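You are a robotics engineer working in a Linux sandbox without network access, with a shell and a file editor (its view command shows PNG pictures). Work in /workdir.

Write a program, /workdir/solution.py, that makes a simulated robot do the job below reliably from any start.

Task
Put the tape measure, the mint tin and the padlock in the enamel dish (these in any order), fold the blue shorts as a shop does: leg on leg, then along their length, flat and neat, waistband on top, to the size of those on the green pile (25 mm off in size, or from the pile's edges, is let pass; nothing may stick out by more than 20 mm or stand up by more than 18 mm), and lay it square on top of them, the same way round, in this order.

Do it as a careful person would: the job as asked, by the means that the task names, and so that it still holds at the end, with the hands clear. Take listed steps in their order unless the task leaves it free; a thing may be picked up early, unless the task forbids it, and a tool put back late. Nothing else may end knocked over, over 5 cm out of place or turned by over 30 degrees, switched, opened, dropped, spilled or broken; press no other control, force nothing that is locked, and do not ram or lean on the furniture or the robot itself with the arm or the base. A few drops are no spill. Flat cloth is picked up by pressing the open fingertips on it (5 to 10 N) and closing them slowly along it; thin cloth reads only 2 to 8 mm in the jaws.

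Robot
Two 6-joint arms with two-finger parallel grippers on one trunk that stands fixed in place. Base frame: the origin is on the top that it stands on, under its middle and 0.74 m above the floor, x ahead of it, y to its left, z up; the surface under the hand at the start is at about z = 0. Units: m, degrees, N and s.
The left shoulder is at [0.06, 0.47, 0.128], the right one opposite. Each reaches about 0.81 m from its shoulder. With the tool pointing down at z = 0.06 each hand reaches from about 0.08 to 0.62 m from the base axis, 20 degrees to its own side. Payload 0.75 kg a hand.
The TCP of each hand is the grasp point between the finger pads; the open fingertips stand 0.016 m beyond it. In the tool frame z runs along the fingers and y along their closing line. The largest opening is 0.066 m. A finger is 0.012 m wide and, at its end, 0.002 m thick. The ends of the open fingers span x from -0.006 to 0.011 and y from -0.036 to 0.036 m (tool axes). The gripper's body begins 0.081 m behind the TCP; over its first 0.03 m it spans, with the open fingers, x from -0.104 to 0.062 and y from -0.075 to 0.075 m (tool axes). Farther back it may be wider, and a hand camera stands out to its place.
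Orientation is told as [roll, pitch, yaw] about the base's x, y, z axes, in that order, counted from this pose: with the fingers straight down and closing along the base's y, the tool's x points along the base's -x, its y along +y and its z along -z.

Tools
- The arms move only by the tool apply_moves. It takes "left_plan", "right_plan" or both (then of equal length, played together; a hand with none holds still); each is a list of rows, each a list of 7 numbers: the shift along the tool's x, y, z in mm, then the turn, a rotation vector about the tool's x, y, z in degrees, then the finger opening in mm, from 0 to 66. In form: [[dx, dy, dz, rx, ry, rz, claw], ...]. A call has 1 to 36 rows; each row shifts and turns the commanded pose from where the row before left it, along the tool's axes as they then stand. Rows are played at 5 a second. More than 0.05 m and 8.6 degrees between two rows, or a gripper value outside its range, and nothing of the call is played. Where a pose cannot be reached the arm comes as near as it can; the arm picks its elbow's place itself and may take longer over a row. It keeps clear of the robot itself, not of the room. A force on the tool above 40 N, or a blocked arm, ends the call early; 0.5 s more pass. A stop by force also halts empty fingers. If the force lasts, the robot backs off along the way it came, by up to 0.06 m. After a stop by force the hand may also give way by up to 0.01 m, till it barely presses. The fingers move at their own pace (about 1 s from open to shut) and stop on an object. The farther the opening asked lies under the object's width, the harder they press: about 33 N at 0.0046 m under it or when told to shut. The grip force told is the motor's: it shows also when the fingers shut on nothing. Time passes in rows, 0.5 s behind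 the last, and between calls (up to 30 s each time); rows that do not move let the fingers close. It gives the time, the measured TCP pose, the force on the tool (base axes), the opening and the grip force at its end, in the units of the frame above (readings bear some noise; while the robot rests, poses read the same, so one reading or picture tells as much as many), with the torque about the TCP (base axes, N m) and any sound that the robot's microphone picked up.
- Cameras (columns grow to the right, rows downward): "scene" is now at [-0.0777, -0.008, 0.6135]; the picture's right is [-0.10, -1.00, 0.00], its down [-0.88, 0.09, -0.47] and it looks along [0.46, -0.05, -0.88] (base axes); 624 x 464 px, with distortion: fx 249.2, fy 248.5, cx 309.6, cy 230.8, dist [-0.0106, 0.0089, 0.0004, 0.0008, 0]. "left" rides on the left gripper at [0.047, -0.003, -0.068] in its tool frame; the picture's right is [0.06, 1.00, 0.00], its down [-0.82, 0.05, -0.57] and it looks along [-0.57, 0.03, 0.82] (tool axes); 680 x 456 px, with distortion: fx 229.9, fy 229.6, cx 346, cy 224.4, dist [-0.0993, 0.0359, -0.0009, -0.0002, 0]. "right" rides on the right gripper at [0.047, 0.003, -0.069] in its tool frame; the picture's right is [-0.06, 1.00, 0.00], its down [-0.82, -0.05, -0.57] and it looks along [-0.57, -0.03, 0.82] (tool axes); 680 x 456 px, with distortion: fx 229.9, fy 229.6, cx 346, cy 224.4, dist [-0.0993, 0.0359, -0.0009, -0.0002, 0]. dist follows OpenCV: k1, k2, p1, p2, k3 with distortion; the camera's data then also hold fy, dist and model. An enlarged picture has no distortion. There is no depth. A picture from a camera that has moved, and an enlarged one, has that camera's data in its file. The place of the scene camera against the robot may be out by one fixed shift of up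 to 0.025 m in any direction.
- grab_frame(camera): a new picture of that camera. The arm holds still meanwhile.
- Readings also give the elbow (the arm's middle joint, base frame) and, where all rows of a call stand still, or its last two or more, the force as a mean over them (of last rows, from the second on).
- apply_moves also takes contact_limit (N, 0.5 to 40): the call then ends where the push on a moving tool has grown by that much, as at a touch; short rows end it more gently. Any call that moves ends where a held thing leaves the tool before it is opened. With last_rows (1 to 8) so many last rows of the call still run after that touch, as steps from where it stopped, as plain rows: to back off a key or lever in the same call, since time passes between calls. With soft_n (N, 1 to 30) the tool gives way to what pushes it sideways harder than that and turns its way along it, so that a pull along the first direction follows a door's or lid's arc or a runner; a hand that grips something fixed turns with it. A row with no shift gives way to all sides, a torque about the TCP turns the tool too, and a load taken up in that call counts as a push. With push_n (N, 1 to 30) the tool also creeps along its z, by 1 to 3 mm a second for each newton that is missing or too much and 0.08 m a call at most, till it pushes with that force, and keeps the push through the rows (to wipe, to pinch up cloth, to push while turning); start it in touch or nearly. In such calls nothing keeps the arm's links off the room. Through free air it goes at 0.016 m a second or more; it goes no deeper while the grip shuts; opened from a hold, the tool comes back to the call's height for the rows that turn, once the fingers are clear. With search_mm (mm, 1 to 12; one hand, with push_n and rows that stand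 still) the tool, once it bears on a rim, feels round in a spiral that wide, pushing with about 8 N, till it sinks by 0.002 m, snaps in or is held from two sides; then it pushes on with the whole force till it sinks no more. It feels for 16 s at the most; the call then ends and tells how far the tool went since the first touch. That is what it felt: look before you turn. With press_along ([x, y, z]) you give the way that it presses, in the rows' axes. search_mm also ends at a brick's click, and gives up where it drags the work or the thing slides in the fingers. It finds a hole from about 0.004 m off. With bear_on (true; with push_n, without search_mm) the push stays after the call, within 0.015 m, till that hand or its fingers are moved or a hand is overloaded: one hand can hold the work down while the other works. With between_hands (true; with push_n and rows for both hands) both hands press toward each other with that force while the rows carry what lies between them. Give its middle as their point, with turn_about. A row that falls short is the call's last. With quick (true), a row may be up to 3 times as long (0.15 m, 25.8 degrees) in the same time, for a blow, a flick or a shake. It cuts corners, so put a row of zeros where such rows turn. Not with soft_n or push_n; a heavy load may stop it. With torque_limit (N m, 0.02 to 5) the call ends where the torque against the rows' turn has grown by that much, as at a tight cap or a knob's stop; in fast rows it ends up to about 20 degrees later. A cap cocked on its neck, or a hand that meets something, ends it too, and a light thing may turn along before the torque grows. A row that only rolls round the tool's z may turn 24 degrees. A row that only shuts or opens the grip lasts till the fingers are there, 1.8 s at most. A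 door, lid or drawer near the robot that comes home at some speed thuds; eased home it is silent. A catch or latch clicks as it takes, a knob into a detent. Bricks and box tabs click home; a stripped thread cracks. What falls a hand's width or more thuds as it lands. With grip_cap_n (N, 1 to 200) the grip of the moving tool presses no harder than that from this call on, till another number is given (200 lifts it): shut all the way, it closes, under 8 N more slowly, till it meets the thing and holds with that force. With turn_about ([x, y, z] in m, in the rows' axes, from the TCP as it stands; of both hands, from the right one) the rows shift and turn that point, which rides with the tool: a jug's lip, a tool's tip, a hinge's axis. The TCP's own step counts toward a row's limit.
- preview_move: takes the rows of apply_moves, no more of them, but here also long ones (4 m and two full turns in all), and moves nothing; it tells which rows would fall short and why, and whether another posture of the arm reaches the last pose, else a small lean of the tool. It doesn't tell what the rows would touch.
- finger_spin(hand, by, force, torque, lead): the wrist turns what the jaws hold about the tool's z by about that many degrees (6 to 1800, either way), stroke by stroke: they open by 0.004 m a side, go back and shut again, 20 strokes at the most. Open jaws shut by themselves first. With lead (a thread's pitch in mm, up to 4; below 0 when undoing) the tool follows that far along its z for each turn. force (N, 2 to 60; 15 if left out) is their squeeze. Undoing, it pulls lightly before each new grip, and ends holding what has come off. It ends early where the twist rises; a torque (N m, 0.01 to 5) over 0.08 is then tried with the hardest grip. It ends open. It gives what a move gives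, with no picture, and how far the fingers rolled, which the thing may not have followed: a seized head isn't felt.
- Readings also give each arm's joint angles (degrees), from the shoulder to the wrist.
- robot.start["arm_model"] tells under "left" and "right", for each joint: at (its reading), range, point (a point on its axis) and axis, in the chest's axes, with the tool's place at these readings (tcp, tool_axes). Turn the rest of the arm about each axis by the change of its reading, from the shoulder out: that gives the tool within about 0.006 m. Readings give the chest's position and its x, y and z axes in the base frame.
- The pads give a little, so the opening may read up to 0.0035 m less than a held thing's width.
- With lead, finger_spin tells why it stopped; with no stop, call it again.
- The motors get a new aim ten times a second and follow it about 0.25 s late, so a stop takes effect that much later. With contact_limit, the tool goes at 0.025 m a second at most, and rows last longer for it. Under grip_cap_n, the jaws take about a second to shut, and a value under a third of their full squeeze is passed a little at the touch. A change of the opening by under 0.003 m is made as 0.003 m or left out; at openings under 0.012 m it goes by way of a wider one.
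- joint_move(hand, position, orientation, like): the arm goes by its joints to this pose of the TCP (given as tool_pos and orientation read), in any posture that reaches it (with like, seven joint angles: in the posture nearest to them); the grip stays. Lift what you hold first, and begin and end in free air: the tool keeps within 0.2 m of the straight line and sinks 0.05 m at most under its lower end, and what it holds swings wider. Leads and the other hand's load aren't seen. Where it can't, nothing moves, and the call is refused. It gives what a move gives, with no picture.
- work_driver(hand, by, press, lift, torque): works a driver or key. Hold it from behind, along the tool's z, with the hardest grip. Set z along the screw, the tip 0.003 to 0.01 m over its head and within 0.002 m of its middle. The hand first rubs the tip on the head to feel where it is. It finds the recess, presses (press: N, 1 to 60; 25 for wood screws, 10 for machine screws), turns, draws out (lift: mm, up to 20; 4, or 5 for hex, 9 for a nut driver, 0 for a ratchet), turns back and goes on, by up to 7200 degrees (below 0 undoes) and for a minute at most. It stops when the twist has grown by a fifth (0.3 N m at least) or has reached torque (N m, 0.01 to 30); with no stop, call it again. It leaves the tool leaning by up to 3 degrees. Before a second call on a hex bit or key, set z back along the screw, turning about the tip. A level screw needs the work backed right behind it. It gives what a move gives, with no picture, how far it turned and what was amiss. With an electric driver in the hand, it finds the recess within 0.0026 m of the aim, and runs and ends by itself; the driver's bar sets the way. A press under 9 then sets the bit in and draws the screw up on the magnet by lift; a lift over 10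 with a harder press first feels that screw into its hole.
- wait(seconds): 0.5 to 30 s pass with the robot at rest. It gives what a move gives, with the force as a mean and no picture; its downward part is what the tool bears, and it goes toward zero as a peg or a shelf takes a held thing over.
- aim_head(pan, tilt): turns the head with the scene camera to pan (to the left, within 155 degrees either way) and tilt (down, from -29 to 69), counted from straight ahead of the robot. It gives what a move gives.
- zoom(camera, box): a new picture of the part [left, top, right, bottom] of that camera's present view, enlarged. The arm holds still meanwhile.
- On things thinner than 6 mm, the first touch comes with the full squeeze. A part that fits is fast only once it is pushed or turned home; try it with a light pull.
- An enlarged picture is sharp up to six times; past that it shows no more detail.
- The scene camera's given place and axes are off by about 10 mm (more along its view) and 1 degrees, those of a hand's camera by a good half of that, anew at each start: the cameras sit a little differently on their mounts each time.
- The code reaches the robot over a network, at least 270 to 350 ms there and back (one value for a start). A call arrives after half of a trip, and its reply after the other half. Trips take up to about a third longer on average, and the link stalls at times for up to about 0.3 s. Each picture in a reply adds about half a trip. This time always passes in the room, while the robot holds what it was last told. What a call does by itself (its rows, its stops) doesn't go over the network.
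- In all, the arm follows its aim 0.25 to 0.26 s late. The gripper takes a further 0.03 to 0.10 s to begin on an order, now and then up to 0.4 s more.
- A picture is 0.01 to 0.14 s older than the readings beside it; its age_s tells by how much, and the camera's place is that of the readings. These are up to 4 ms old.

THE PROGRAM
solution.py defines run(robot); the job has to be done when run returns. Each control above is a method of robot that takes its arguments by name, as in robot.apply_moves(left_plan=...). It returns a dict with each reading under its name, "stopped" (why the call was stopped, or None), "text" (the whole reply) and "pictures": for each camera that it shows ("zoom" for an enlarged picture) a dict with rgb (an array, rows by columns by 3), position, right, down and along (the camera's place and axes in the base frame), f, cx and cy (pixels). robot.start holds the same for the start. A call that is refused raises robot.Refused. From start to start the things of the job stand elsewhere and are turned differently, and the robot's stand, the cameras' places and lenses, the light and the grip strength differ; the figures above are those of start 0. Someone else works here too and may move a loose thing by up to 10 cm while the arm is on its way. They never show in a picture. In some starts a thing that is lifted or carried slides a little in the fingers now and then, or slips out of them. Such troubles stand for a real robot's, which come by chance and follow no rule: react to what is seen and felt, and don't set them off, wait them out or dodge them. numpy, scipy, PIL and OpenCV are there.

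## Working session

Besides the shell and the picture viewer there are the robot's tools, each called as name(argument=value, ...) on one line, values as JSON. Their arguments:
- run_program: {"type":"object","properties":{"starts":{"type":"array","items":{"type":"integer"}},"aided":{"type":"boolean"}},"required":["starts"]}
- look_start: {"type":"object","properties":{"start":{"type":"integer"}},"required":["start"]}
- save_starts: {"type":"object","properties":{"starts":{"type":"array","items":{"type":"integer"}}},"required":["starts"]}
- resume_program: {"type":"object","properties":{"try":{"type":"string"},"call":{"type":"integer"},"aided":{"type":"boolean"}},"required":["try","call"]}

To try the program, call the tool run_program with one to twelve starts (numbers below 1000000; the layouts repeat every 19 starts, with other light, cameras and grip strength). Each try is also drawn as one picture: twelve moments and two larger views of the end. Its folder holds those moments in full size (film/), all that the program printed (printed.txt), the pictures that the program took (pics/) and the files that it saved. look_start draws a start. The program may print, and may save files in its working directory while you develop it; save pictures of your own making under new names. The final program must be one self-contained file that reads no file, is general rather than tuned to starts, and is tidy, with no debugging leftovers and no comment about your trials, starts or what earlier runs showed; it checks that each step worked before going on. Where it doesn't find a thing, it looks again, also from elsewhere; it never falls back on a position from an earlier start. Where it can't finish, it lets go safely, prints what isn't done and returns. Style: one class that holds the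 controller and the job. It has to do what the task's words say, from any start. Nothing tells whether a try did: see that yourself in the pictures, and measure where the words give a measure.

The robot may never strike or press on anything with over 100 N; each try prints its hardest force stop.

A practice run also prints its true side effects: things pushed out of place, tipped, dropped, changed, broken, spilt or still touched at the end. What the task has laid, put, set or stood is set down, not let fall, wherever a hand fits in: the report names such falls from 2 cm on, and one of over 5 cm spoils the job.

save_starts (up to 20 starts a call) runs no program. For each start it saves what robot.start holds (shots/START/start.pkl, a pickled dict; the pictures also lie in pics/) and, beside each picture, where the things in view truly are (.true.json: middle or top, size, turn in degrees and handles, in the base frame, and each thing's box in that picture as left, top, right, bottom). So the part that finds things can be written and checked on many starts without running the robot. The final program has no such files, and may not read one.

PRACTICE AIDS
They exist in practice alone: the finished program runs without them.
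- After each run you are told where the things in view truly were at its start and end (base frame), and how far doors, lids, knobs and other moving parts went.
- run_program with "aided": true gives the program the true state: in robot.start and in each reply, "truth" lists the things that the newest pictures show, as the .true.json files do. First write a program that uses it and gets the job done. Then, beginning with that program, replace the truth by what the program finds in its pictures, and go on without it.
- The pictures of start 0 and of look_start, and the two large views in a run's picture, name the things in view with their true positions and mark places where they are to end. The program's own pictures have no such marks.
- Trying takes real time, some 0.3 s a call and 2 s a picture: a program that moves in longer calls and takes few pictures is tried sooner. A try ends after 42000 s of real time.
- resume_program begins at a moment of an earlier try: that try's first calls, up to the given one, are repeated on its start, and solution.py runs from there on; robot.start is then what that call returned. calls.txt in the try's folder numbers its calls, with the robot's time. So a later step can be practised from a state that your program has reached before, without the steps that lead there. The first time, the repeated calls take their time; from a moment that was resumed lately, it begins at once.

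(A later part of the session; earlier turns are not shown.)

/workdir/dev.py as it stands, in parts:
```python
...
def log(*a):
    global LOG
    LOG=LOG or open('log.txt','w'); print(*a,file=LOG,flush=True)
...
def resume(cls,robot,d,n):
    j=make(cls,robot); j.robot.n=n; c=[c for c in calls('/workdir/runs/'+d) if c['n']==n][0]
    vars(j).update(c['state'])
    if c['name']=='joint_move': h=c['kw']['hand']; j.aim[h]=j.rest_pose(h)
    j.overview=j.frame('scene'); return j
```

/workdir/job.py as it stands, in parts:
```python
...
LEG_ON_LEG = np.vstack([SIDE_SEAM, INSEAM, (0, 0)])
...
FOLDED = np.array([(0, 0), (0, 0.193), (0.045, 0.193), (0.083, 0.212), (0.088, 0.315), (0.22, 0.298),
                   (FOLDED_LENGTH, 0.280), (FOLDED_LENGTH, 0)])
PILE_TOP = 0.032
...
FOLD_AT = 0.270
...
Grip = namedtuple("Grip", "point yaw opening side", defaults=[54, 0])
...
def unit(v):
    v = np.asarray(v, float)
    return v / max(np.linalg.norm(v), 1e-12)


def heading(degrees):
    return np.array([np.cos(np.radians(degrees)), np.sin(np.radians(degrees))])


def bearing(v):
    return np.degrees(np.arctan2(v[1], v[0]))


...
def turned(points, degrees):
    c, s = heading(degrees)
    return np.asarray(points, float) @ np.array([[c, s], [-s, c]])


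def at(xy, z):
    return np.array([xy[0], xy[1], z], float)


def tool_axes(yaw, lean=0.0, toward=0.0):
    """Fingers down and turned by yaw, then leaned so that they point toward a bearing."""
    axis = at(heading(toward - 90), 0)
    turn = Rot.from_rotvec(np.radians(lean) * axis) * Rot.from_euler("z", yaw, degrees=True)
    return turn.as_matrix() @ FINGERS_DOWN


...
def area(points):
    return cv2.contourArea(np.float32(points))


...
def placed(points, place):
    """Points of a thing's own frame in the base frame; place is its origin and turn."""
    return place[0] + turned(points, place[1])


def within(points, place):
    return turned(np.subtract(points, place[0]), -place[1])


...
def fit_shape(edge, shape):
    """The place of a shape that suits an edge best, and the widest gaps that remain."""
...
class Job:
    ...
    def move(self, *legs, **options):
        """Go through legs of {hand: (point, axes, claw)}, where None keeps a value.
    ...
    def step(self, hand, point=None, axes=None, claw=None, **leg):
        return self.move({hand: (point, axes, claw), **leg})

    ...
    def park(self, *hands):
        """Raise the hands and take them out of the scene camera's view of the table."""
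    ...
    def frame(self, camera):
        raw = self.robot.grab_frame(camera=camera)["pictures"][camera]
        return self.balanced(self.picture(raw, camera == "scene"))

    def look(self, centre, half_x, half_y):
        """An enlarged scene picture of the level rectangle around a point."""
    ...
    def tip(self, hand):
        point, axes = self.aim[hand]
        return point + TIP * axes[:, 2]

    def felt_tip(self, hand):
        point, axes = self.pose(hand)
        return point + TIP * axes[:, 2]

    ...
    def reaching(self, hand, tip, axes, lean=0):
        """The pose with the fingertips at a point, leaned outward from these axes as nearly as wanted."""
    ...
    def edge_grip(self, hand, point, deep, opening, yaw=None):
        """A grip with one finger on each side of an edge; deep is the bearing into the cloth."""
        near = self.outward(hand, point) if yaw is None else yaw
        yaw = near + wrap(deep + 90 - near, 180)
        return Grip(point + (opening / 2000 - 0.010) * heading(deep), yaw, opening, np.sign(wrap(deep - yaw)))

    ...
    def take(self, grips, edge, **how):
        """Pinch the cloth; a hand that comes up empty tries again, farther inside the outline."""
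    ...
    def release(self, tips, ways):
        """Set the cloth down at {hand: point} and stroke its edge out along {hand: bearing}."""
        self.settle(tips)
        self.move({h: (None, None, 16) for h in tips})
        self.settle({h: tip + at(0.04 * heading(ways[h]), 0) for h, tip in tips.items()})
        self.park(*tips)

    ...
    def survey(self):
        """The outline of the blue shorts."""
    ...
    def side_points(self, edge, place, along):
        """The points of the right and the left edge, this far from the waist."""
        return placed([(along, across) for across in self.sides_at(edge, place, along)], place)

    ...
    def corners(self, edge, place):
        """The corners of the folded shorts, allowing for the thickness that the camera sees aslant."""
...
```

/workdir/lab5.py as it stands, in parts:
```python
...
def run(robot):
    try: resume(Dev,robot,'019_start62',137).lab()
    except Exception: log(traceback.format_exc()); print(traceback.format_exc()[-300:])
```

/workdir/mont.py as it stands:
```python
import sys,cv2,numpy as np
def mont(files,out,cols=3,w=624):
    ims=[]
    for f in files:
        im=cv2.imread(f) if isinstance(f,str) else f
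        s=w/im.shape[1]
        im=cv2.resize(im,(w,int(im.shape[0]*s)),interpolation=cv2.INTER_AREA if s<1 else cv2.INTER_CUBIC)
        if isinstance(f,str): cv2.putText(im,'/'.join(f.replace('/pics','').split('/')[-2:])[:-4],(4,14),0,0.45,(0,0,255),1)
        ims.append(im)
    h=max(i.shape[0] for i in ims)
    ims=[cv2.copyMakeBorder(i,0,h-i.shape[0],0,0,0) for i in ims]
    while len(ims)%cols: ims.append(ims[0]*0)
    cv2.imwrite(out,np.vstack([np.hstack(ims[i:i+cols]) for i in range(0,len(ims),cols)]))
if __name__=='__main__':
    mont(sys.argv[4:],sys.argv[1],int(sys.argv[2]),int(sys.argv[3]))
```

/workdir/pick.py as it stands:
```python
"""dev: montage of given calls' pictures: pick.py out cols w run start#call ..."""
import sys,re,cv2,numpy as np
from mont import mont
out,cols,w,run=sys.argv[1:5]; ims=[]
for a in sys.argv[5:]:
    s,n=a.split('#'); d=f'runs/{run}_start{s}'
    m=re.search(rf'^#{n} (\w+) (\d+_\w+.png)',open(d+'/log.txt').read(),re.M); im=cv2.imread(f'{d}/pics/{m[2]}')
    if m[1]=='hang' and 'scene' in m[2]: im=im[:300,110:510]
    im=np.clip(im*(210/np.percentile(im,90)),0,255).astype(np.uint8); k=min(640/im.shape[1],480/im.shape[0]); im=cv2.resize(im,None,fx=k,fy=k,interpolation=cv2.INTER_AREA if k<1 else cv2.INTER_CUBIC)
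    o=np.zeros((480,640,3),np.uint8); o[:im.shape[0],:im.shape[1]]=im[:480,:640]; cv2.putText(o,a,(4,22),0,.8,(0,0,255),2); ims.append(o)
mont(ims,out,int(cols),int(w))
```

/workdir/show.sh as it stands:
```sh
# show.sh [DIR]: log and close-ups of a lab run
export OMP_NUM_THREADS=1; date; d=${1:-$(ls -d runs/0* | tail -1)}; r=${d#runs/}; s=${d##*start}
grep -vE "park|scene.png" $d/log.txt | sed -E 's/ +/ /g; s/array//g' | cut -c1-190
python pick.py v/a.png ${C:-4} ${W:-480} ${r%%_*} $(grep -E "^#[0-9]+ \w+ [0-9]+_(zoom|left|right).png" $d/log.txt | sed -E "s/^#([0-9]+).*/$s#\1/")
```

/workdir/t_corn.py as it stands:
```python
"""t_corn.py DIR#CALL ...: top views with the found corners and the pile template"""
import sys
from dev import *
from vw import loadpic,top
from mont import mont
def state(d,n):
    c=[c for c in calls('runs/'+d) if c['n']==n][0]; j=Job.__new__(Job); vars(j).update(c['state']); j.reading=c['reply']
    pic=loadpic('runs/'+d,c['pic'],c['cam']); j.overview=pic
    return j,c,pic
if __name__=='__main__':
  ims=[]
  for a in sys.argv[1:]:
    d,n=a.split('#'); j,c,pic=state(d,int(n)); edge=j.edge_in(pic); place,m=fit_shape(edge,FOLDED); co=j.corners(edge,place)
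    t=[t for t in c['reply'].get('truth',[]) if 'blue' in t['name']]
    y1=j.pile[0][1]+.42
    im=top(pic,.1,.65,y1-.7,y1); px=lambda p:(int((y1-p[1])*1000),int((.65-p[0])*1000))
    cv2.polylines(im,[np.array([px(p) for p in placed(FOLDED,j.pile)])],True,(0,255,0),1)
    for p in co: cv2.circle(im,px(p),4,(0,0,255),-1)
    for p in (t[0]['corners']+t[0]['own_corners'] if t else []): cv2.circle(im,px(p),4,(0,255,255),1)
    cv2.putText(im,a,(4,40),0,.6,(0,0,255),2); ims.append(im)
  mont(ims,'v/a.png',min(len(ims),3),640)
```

View /workdir/v/a.png

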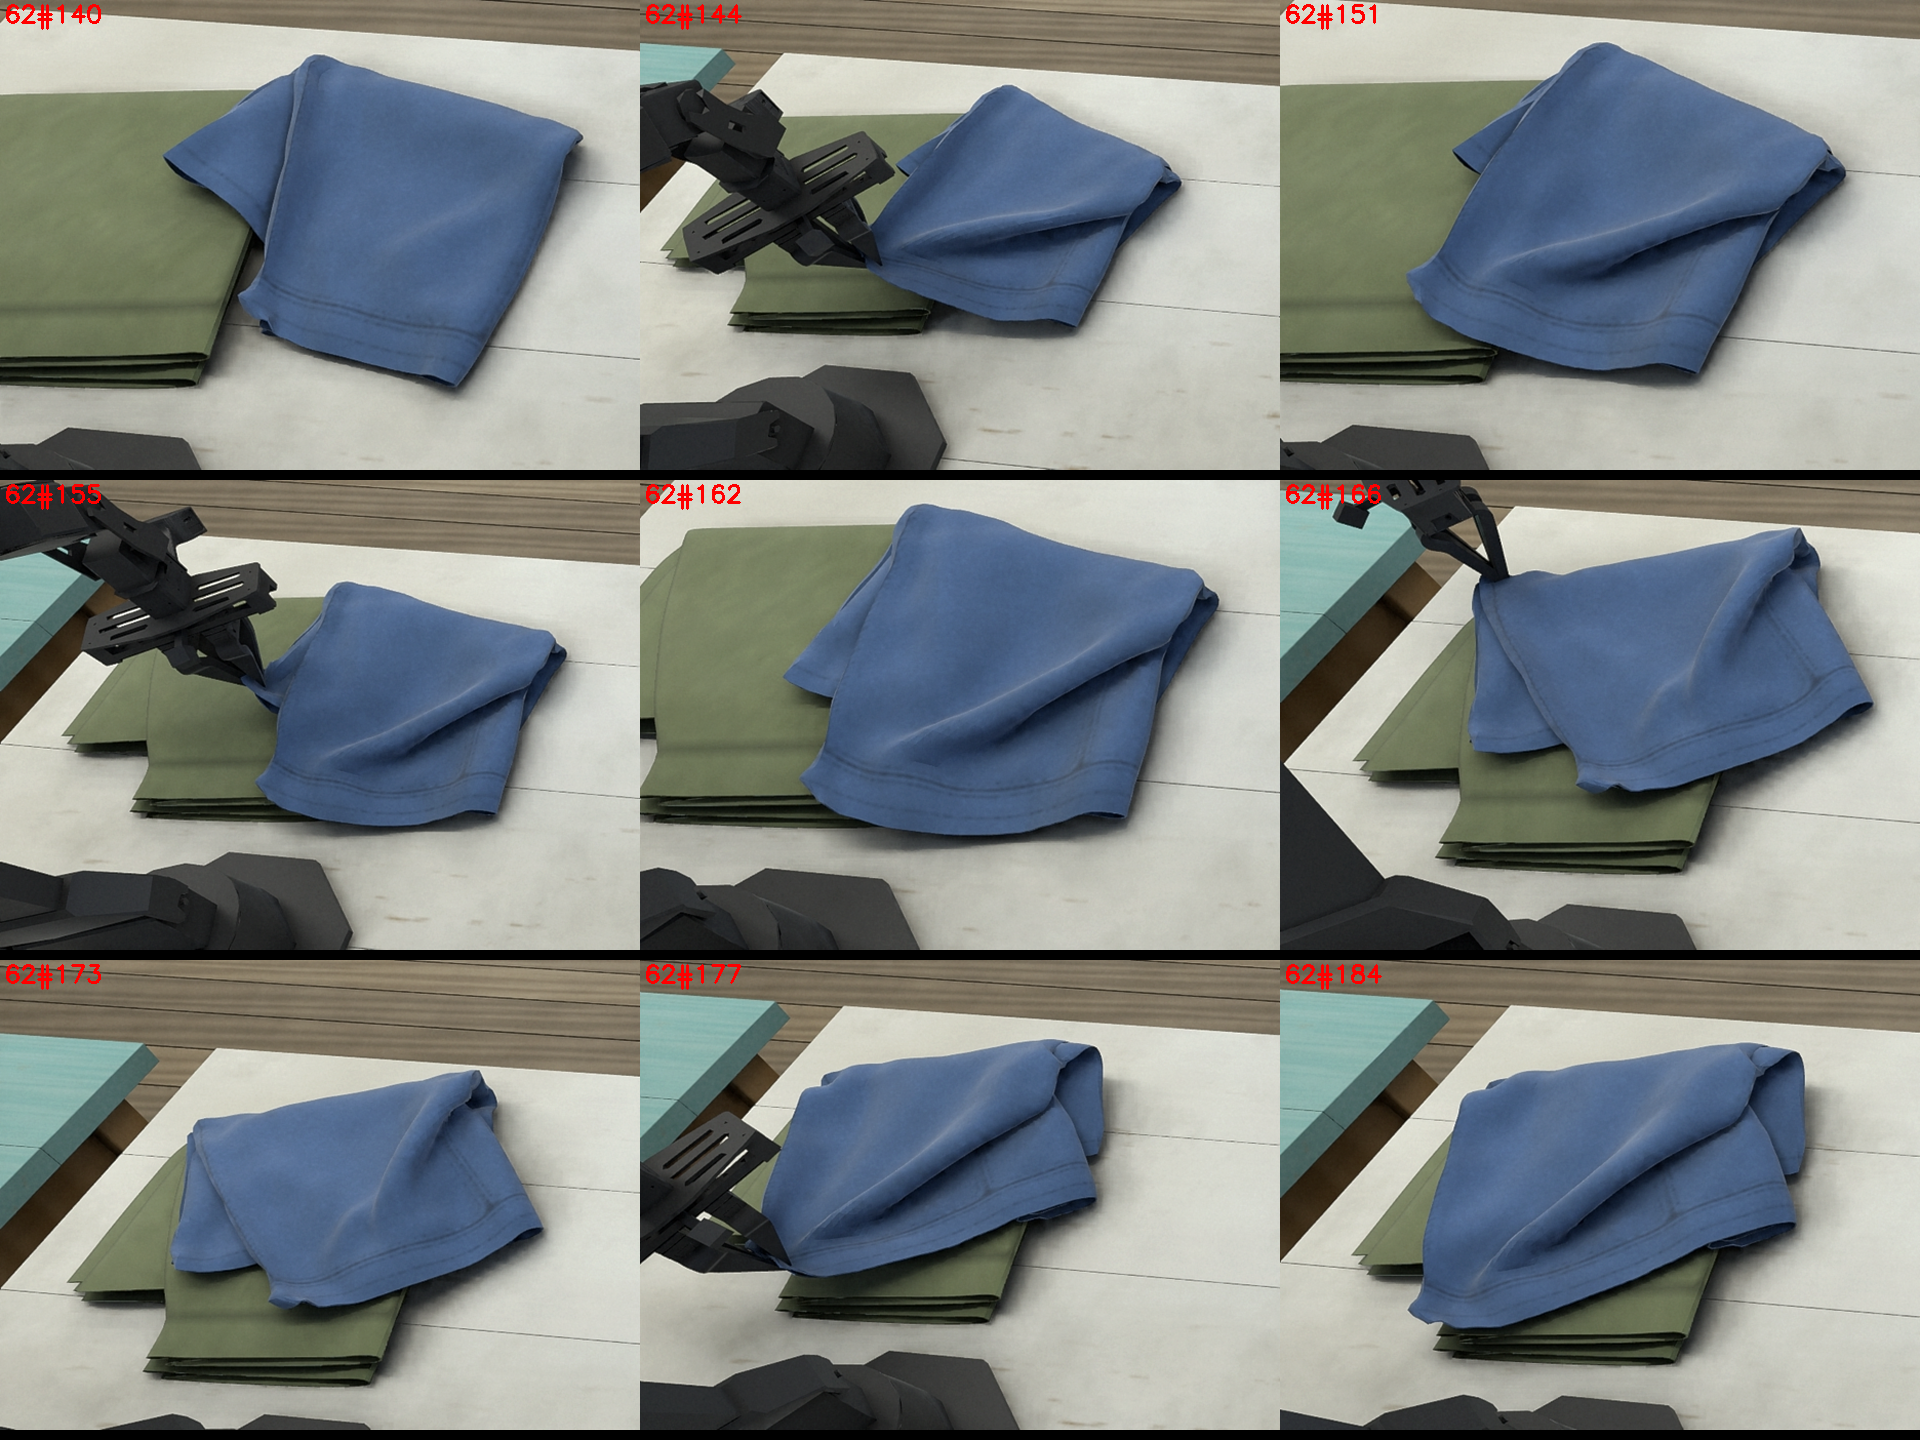

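```bash
cd /workdir
cat > lab6.py <<'E'
import sys; sys.path.insert(0,'/workdir')
from dev import *
class Dev(Job):
    def carry(s,*a,**k):
        try: super().carry(*a,**k)
        finally: m=s.tip('left'); s.look(m-(0,0,m[2]/2),.25,.28)
    def lab(s):
        edge=s.survey(); place,m=fit_shape(edge,LEG_ON_LEG)
        right,left=s.side_points(edge,place,FOLD_AT); u=.135
        place=right-FOLD_AT*heading(place[1]),place[1]
        s.take({'left':Grip(placed((FOLD_AT,u),place),place[1]-90,56)},edge,thickness=.005)
        def over(spot,v,z): return {'left':(*s.reaching('left',at(placed((v,u),spot),z),tool_axes(spot[1]-90)),None)}
        L=FOLD_AT-.025
        s.carry(over(place,FOLD_AT-.01,.13),speed=.15)
        s.carry(over(place,FOLD_AT-.04,L+.07),speed=.15)
        s.carry(over(s.pile,.06,L+.08),over(s.pile,-.01,L+.05),speed=.15)
        s.carry(over(s.pile,.04,L+.01),over(s.pile,.14,.17),speed=.12)
        s.carry(over(s.pile,L-.04,.09),over(s.pile,L-.005,PILE_TOP+.025),speed=.12)
        e=at(placed((L,u),s.pile),PILE_TOP+.022)
        s.release({'left':e},{'left':s.pile[1]})
        edge=s.survey(); place,m=fit_shape(edge,FOLDED); log('== fit',place,m,area(edge)/area(FOLDED))
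def run(robot):
    try: resume(Dev,robot,'018_start62',117).lab()
    except Exception: log(traceback.format_exc()); print(traceback.format_exc()[-300:])
E
cp lab6.py solution.py
```

```text
(no output)
```

resume_program(try="018_start62", call=117, aided=true)

```text
start 62: the program ran to its end; ended at 256 s after 22 calls; force stops 0; side effects: none; picture: runs/022_start62/film.png
truly, at the start (base frame, m): tape measure middle [0.393, -0.428, 0.01], turned -7.0 degrees; pocket dish top [0.26, -0.31, 0.004], turned 90.0 degrees; mint tin middle [0.418, -0.257, 0.009], turned 69.0 degrees; padlock middle [0.484, -0.143, 0.008], turned 164.0 degrees; blue shorts middle [0.337, 0.089, 0.029], its own corners (two of the hem, then the upper outer ends) [[0.417, 0.039, 0.008], [0.41, 0.156, 0.001], [0.26, 0.098, 0.002], [0.379, -0.001, 0.005]], the middle of its top edge [0.273, -0.007, 0.002], 20% lying open; folded green shorts middle [0.335, 0.604, 0.024], turned 98.0 degrees; folded green shorts middle [0.34, 0.613, 0.008], turned 95.0 degrees; enamel dish middle [0.26, -0.31, 0.013], turned 90.0 degrees
truly, at the end (base frame, m): tape measure middle [0.229, -0.283, 0.014], turned 90.0 degrees; pocket dish top [0.26, -0.31, 0.004], turned 90.0 degrees; mint tin middle [0.302, -0.308, 0.013], turned 87.0 degrees; padlock middle [0.232, -0.334, 0.012], turned 87.0 degrees; blue shorts middle [0.334, 0.576, 0.055], its own corners (two of the hem, then the upper outer ends) [[0.346, 0.667, 0.037], [0.283, 0.635, 0.034], [0.191, 0.621, 0.039], [0.245, 0.663, 0.057]], the middle of its top edge [0.176, 0.509, 0.05], 26% lying open; folded green shorts middle [0.335, 0.604, 0.024], turned 98.0 degrees; folded green shorts middle [0.34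, 0.613, 0.008], turned 95.0 degrees; enamel dish middle [0.26, -0.31, 0.013], turned 90.0 degrees
```

```bash
cd /workdir && sh show.sh | grep -v release
```

```text
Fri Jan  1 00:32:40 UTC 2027
#120 survey 153_zoom.png ([[0.572, 0.253, 0.031], [0.596, 0.349, 0.005], [0.122, 0.266, 0.01], [0.159, 0.3, 0.017]], [0.111, 0.127, 0.021], 0.46, 0.043)
#121 227.3|23 pinch l p=[0.391 0.232 0.021] e=[ 1. 1. -0.] F=[-0.9, 0.4, 6.9] w=55.5 
#122 230.3|111 pinch l p=[0.392 0.232 0.02 ] e=[ 2. 1. -1.] F=[0.0, 0.8, 9.2] w=7.7 
#123 232.2|167 carry l p=[0.381 0.235 0.132] e=[ -1. 4. -14.] F=[0.8, 1.1, -3.4] w=4.7 
#124 carry 157_zoom.png ([[0.501, 0.255, 0.026], [0.524, 0.36, 0.011], [0.171, 0.292, 0.01], [0.211, 0.319, 0.015]], [0.142, 0.154, 0.022], 0.35, 0.142)
#125 235.1|232 carry l p=[0.353 0.237 0.326] e=[ 0. 3. -5.] F=[-3.5, 3.1, -5.0] w=4.7 
#126 carry 160_zoom.png ([[0.466, 0.283, 0.121], [0.435, 0.289, 0.104], [0.287, 0.29, 0.067], [0.306, 0.319, 0.1]], [0.244, 0.206, 0.038], 0.12, 0.335)
#127 239.7|324 carry l p=[0.189 0.557 0.312] e=[ 3. -2. 1.] F=[1.8, 0.3, 0.2] w=4.7 
#128 carry 162_zoom.png ([[0.28, 0.644, 0.106], [0.249, 0.639, 0.088], [0.13, 0.585, 0.045], [0.128, 0.619, 0.081]], [0.166, 0.491, 0.011], 0.11, 0.32)
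#129 242.9|403 carry l p=[0.33 0.576 0.187] e=[-5. 1. 1.] F=[-2.3, -1.1, -1.8] w=4.7 
#130 carry 164_zoom.png ([[0.333, 0.667, 0.037], [0.271, 0.639, 0.034], [0.153, 0.602, 0.006], [0.171, 0.64, 0.03]], [0.163, 0.476, 0.001], 0.19, 0.194)
#131 246.1|491 carry l p=[0.426 0.588 0.07 ] e=[-8. 1. -3.] F=[-4.4, -0.4, 0.4] w=5.0 
#132 carry 166_zoom.png ([[0.337, 0.667, 0.038], [0.274, 0.635, 0.034], [0.184, 0.618, 0.035], [0.213, 0.649, 0.054]], [0.164, 0.491, 0.025], 0.24, 0.102)
#133 247.8|553 settle l p=[0.439 0.587 0.069] e=[-8. 2. -3.] F=[-5.7, -1.0, 0.2] w=5.0 
#135 251.4|666 settle l p=[0.482 0.59 0.069] e=[-6. 1. -5.] F=[-4.8, -0.9, 0.1] w=15.8 
#139 survey 174_zoom.png ([[0.346, 0.667, 0.037], [0.283, 0.635, 0.034], [0.191, 0.621, 0.039], [0.245, 0.663, 0.057]], [0.176, 0.509, 0.05], 0.26, 0.119)
== fit (([0.1636, 0.5358]), -24.635473027649123) 0.0776220913132076 1.062121957666199
```

View /workdir/v/a.png

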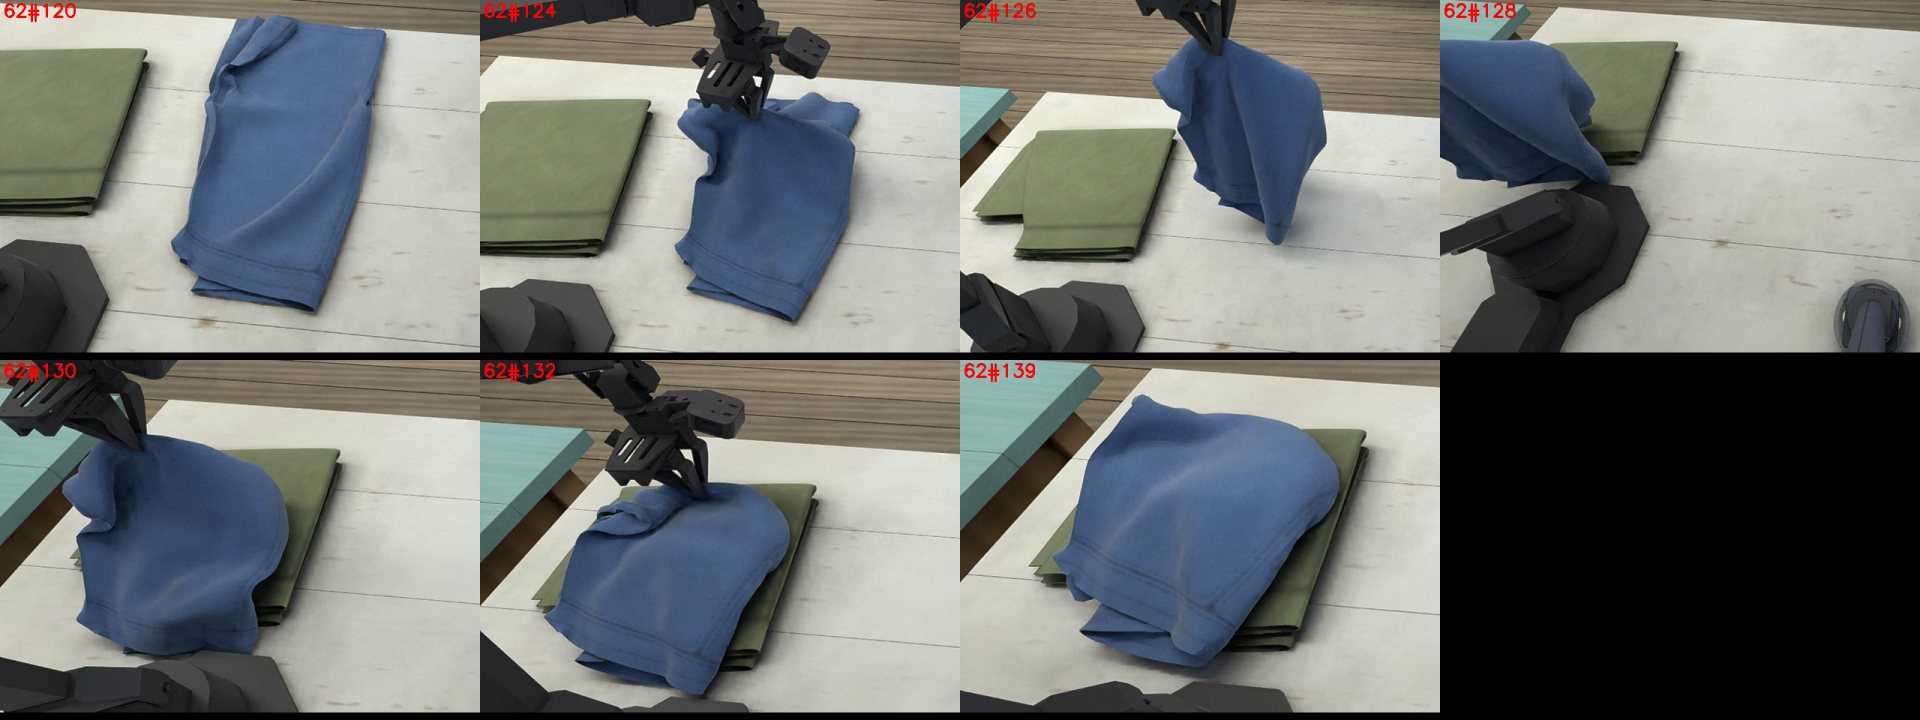

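```bash
cd /workdir
python - <<'E'
s=open('lab6.py').read()
i=s.index("        edge=s.survey(); place,m=fit_shape(edge,LEG_ON_LEG)"); k=s.index("        edge=s.survey(); place,m=fit_shape(edge,FOLDED); log")
s=s[:i]+'''        edge=s.survey(); place,m=fit_shape(edge,FOLDED); c=s.corners(edge,place); u=.138
        yaw=bearing(c[2]-c[3])-90; p=c[3]+u*unit(c[2]-c[3]); log(c,yaw)
        s.take({'left':s.edge_grip('left',p,yaw+180,60,-90)},edge,thickness=.008)
        L=.275-.045
        place=s.felt_tip('left')[:2]-turned((L,u),yaw),yaw
        def over(spot,v,z,lean=0): return {'left':(*s.reaching('left',at(placed((v,u),spot),z),tool_axes(spot[1]-90,lean,spot[1]+180)),None)}
        s.carry(over(place,L-.04,.13),speed=.15)
        s.carry(over(place,.06,L+.07),speed=.15)
        s.carry(over(s.pile,.06,L+.09),over(s.pile,-.01,L+.06),speed=.15)
        s.carry(over(s.pile,.04,L+.02),over(s.pile,.15,.17),speed=.12)
        s.carry(over(s.pile,L-.025,.09,15),over(s.pile,L,PILE_TOP+.02,20),speed=.12)
        s.move({'left':(None,None,40)}); s.step('left',s.aim['left'][0]+(.02,0,.05)); s.park('left')
'''+s[k:]
open('lab7.py','w').write(s.replace("'018_start62',117","'019_start62',137"))
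E
cp lab7.py solution.py
```

```text
(no output)
```

resume_program(try="019_start62", call=137, aided=true)

```text
start 62: the program ran to its end; ended at 287 s after 21 calls; force stops 0; side effects: line shorts is still touched; picture: runs/023_start62/film.png
truly, at the start (base frame, m): tape measure middle [0.393, -0.428, 0.01], turned -7.0 degrees; pocket dish top [0.26, -0.31, 0.004], turned 90.0 degrees; mint tin middle [0.418, -0.257, 0.009], turned 69.0 degrees; padlock middle [0.484, -0.143, 0.008], turned 164.0 degrees; blue shorts middle [0.337, 0.089, 0.029], its own corners (two of the hem, then the upper outer ends) [[0.417, 0.039, 0.008], [0.41, 0.156, 0.001], [0.26, 0.098, 0.002], [0.379, -0.001, 0.005]], the middle of its top edge [0.273, -0.007, 0.002], 20% lying open; folded green shorts middle [0.335, 0.604, 0.024], turned 98.0 degrees; folded green shorts middle [0.34, 0.613, 0.008], turned 95.0 degrees; enamel dish middle [0.26, -0.31, 0.013], turned 90.0 degrees
truly, at the end (base frame, m): tape measure middle [0.229, -0.283, 0.014], turned 90.0 degrees; pocket dish top [0.26, -0.31, 0.004], turned 90.0 degrees; mint tin middle [0.302, -0.308, 0.013], turned 87.0 degrees; padlock middle [0.232, -0.334, 0.012], turned 87.0 degrees; blue shorts middle [0.328, 0.575, 0.051], its own corners (two of the hem, then the upper outer ends) [[0.272, 0.664, 0.034], [0.256, 0.646, 0.052], [0.199, 0.616, 0.04], [0.212, 0.627, 0.039]], the middle of its top edge [0.169, 0.479, 0.028], 24% lying open; folded green shorts middle [0.335, 0.604, 0.024], turned 98.0 degrees; folded green shorts middle [0.34, 0.613, 0.008], turned 95.0 degrees; enamel dish middle [0.26, -0.31, 0.013], turned 90.0 degrees
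```

```bash
cd /workdir && sh show.sh | grep -v release
```

```text
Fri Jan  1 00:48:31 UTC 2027
#140 survey 177_zoom.png ([[0.387, 0.53, 0.036], [0.367, 0.516, 0.055], [0.254, 0.406, 0.008], [0.258, 0.415, 0.021]], [0.219, 0.246, 0.014], 0.3, 0.07)
[[0.2246 0.2488]
 [0.2593 0.4118]
 [0.5404 0.4752]
 [0.4787 0.2117]] -13.168869044583744
#141 261.9|27 pinch l p=[0.49 0.352 0.022] e=[-1. 1. -2.] F=[1.3, -0.2, 3.2] w=59.5 
#142 264.3|121 pinch l p=[0.48 0.353 0.023] e=[ 1. -1. -1.] F=[2.6, -0.3, 8.7] w=9.6 
#143 266.2|172 carry l p=[0.436 0.365 0.136] e=[ -2. 3. -10.] F=[4.6, 0.0, -1.2] w=8.4 
#144 carry 181_zoom.png ([[0.387, 0.528, 0.034], [0.364, 0.516, 0.046], [0.256, 0.405, 0.009], [0.272, 0.421, 0.014]], [0.241, 0.246, 0.017], 0.23, 0.15)
#145 269.2|246 carry l p=[0.312 0.392 0.308] e=[-0. 0. -8.] F=[-0.3, 0.3, -3.6] w=8.4 
#146 carry 183_zoom.png ([[0.388, 0.463, 0.101], [0.357, 0.45, 0.094], [0.328, 0.429, 0.064], [0.332, 0.44, 0.081]], [0.264, 0.327, 0.032], 0.11, 0.322)
#147 272.7|334 carry l p=[0.187 0.561 0.307] e=[ 1. -0. 1.] F=[1.7, 0.5, 0.0] w=7.7 
#148 carry 186_zoom.png ([[0.22, 0.663, 0.098], [0.195, 0.641, 0.092], [0.174, 0.615, 0.064], [0.174, 0.624, 0.082]], [0.184, 0.487, 0.028], 0.1, 0.32)
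#149 276.0|420 carry l p=[0.338 0.578 0.184] e=[-7. -1. -2.] F=[-3.2, -1.4, -3.2] w=7.7 
#150 carry 188_zoom.png ([[0.272, 0.662, 0.033], [0.25, 0.636, 0.034], [0.2, 0.61, 0.038], [0.21, 0.62, 0.038]], [0.176, 0.482, 0.001], 0.17, 0.197)
#151 278.9|495 carry l p=[0.422 0.588 0.065] e=[-8. -0. -2.] F=[-5.5, -1.1, 1.8] w=7.7 
#152 carry 190_zoom.png ([[0.272, 0.664, 0.034], [0.257, 0.645, 0.053], [0.2, 0.617, 0.041], [0.212, 0.626, 0.04]], [0.17, 0.482, 0.031], 0.23, 0.085)
#153 281.3|558 lab l p=[0.422 0.588 0.065] e=[-7. -0. -2.] F=[-0.8, -0.5, -0.3] w=39.7 
#154 282.7|585 lab l p=[0.443 0.591 0.113] e=[-6. 2. -4.] F=[-3.9, -0.2, -0.7] w=39.7 
#158 survey 196_zoom.png ([[0.272, 0.664, 0.034], [0.256, 0.646, 0.052], [0.199, 0.616, 0.04], [0.212, 0.627, 0.039]], [0.169, 0.479, 0.028], 0.24, 0.087)
== fit (([0.1743, 0.4622]), -5.179500449984787) 0.0509184607059283 0.8382812852667961
```

View /workdir/v/a.png

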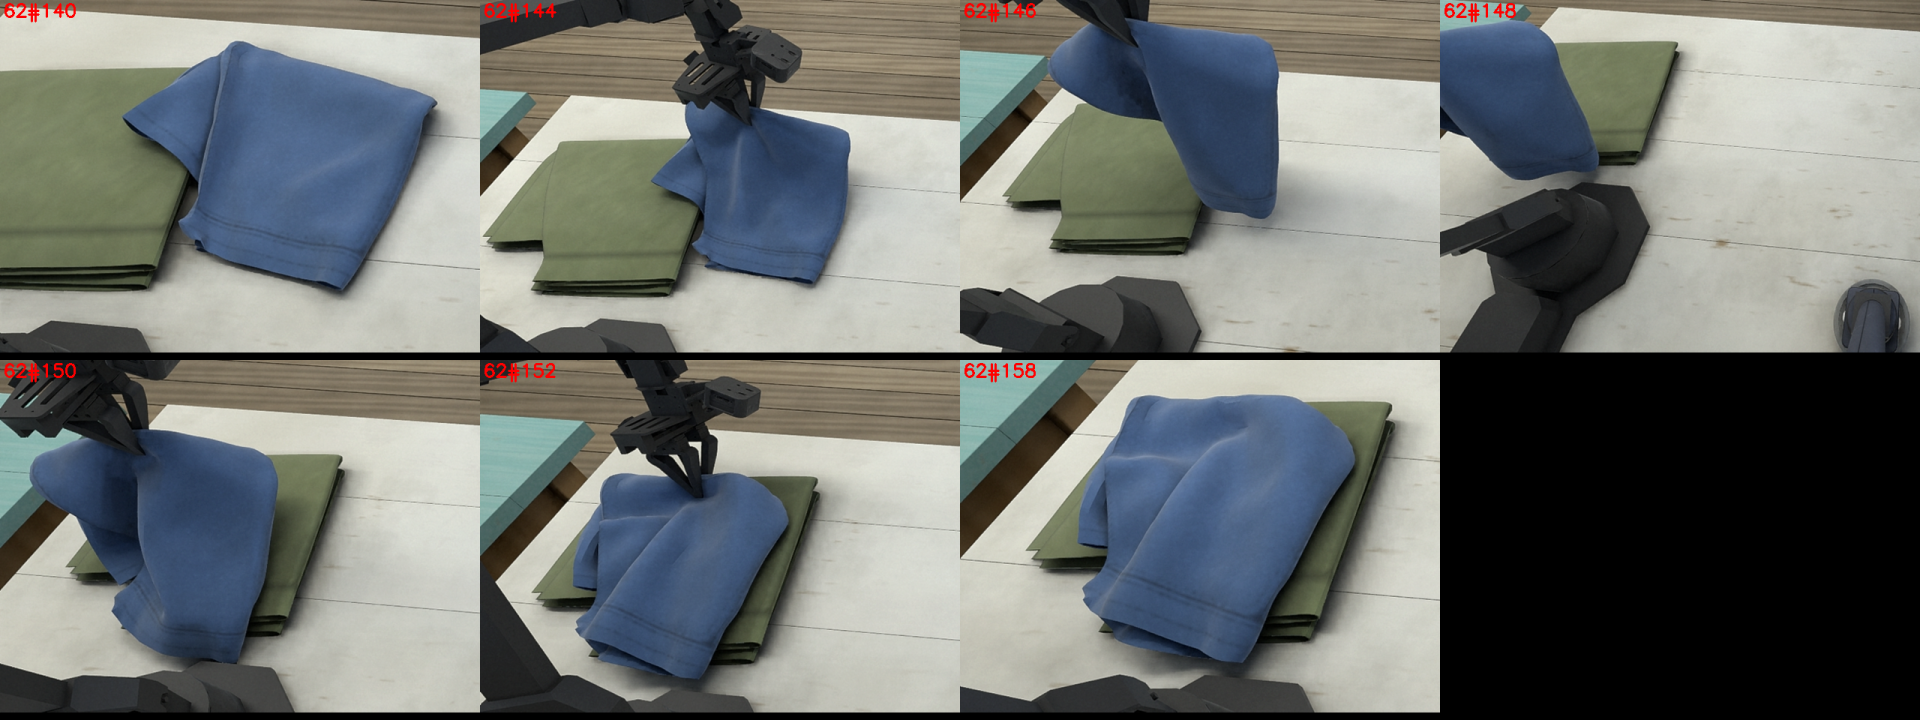

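```bash
cd /workdir
cat > lab8.py <<'E'
import sys; sys.path.insert(0,'/workdir')
from dev import *
class Dev(Job):
    def carry(s,*a,**k):
        try: super().carry(*a,**k)
        finally: s.look((.36,s.tip('left')[1]-.1,.03),.22,.26)
    def lab(s):
        edge=s.survey(); place,m=fit_shape(edge,FOLDED)
        s.step('left',*s.reaching('left',np.array([.42,.45,.16]),tool_axes(-9)),66); s.frame('left')
        s.take({'left':Grip(np.array([.425,.462]),-5,66,-1)},edge,thickness=.008)
        def over(x,y,z,yaw): return {'left':(*s.reaching('left',np.array([x,y,z]),tool_axes(yaw,15,yaw-90)),None)}
        t=s.felt_tip('left'); g=within(t[:2],place); e=placed(g,s.pile); log('grip',g,e)
        s.carry(over(t[0],t[1]-.01,.10,-5),speed=.1)
        for k,z in((.33,.10),(.66,.085),(1,.06)):
            s.carry(over(*(t[:2]+k*(e-t[:2])-(.03*np.sin(k*np.pi),0)),z,-5+13*k),speed=.1)
        s.release({'left':at(e,PILE_TOP+.02)},{'left':s.pile[1]+90})
        edge=s.survey(); place,m=fit_shape(edge,FOLDED); log('== fit',place,m,area(edge)/area(FOLDED))
def run(robot):
    try: resume(Dev,robot,'019_start62',137).lab()
    except Exception: log(traceback.format_exc()); print(traceback.format_exc()[-300:])
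E
cp lab8.py solution.py
```

```text
(no output)
```

resume_program(try="019_start62", call=137, aided=true)

```text
start 62: the program ran to its end; ended at 289 s after 22 calls; force stops 0; side effects: none; picture: runs/024_start62/film.png
truly, at the start (base frame, m): tape measure middle [0.393, -0.428, 0.01], turned -7.0 degrees; pocket dish top [0.26, -0.31, 0.004], turned 90.0 degrees; mint tin middle [0.418, -0.257, 0.009], turned 69.0 degrees; padlock middle [0.484, -0.143, 0.008], turned 164.0 degrees; blue shorts middle [0.337, 0.089, 0.029], its own corners (two of the hem, then the upper outer ends) [[0.417, 0.039, 0.008], [0.41, 0.156, 0.001], [0.26, 0.098, 0.002], [0.379, -0.001, 0.005]], the middle of its top edge [0.273, -0.007, 0.002], 20% lying open; folded green shorts middle [0.335, 0.604, 0.024], turned 98.0 degrees; folded green shorts middle [0.34, 0.613, 0.008], turned 95.0 degrees; enamel dish middle [0.26, -0.31, 0.013], turned 90.0 degrees
truly, at the end (base frame, m): tape measure middle [0.229, -0.283, 0.014], turned 90.0 degrees; pocket dish top [0.26, -0.31, 0.004], turned 90.0 degrees; mint tin middle [0.302, -0.308, 0.013], turned 87.0 degrees; padlock middle [0.232, -0.334, 0.012], turned 87.0 degrees; blue shorts middle [0.344, 0.533, 0.047], its own corners (two of the hem, then the upper outer ends) [[0.358, 0.535, 0.033], [0.291, 0.701, 0.034], [0.249, 0.498, 0.033], [0.202, 0.596, 0.039]], the middle of its top edge [0.207, 0.418, 0.044], 29% lying open; folded green shorts middle [0.335, 0.604, 0.024], turned 98.0 degrees; folded green shorts middle [0.34, 0.613, 0.008], turned 95.0 degrees; enamel dish middle [0.26, -0.31, 0.013], turned 90.0 degrees
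```

```bash
cd /workdir && sh show.sh | grep -v release
```

```text
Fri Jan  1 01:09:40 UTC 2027
#140 survey 177_zoom.png ([[0.387, 0.53, 0.036], [0.367, 0.516, 0.055], [0.254, 0.406, 0.008], [0.258, 0.415, 0.021]], [0.219, 0.246, 0.014], 0.3, 0.07)
#141 260.6|17 lab l p=[0.415 0.452 0.168] e=[-5. 3. -8.] F=[-3.4, 0.5, -1.3] w=66.0 
#142 lab 179_left.png ([[0.387, 0.53, 0.036], [0.367, 0.516, 0.055], [0.254, 0.406, 0.008], [0.258, 0.415, 0.021]], [0.219, 0.246, 0.014], 0.3, 0.07)
#143 263.3|43 pinch l p=[0.423 0.465 0.055] e=[-0. 1. -0.] F=[-0.4, 0.5, 8.9] w=65.7 
#144 265.3|127 pinch l p=[0.423 0.458 0.053] e=[ 1. 6. -3.] F=[0.7, 2.3, 3.0] w=20.1 
grip [0.1616 0.2421] [0.3444 0.6837]
#145 267.1|187 carry l p=[0.418 0.444 0.107] e=[-5. -5. -9.] F=[0.5, -1.4, -3.7] w=6.2 
#146 carry 183_zoom.png ([[0.385, 0.519, 0.042], [0.381, 0.478, 0.067], [0.256, 0.408, 0.008], [0.263, 0.417, 0.032]], [0.22, 0.25, 0.016], 0.28, 0.11)
#147 269.6|263 carry l p=[0.373 0.528 0.113] e=[ 2. -7. -3.] F=[3.6, -1.3, -1.6] w=6.2 
#148 carry 185_zoom.png ([[0.386, 0.523, 0.034], [0.334, 0.558, 0.071], [0.238, 0.438, 0.008], [0.234, 0.45, 0.044]], [0.233, 0.286, 0.019], 0.26, 0.115)
#149 272.0|331 carry l p=[0.343 0.602 0.102] e=[-1. -9. 1.] F=[-0.1, -3.1, 0.1] w=6.2 
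#150 carry 188_zoom.png ([[0.368, 0.524, 0.033], [0.302, 0.629, 0.058], [0.257, 0.426, 0.016], [0.211, 0.509, 0.038]], [0.216, 0.34, 0.022], 0.27, 0.103)
#151 274.6|421 carry l p=[0.341 0.677 0.073] e=[ -3. -11. -2.] F=[-2.9, -5.9, -0.4] w=6.2 
#152 carry 190_zoom.png ([[0.358, 0.535, 0.033], [0.289, 0.691, 0.037], [0.25, 0.486, 0.033], [0.2, 0.583, 0.038]], [0.207, 0.412, 0.029], 0.28, 0.11)
#153 276.2|483 settle l p=[0.345 0.687 0.068] e=[ -2. -12. -1.] F=[-2.3, -5.0, -0.2] w=6.5 
#155 284.4|702 settle l p=[0.339 0.732 0.067] e=[-2. -8. -2.] F=[-2.8, -3.7, -0.4] w=16.4 
#159 survey 198_zoom.png ([[0.358, 0.535, 0.033], [0.291, 0.701, 0.034], [0.249, 0.498, 0.033], [0.202, 0.596, 0.039]], [0.207, 0.418, 0.044], 0.29, 0.109)
== fit (([0.201, 0.406]), 1.3879358899930077) 0.025304737906640524 0.9818364918566274
```

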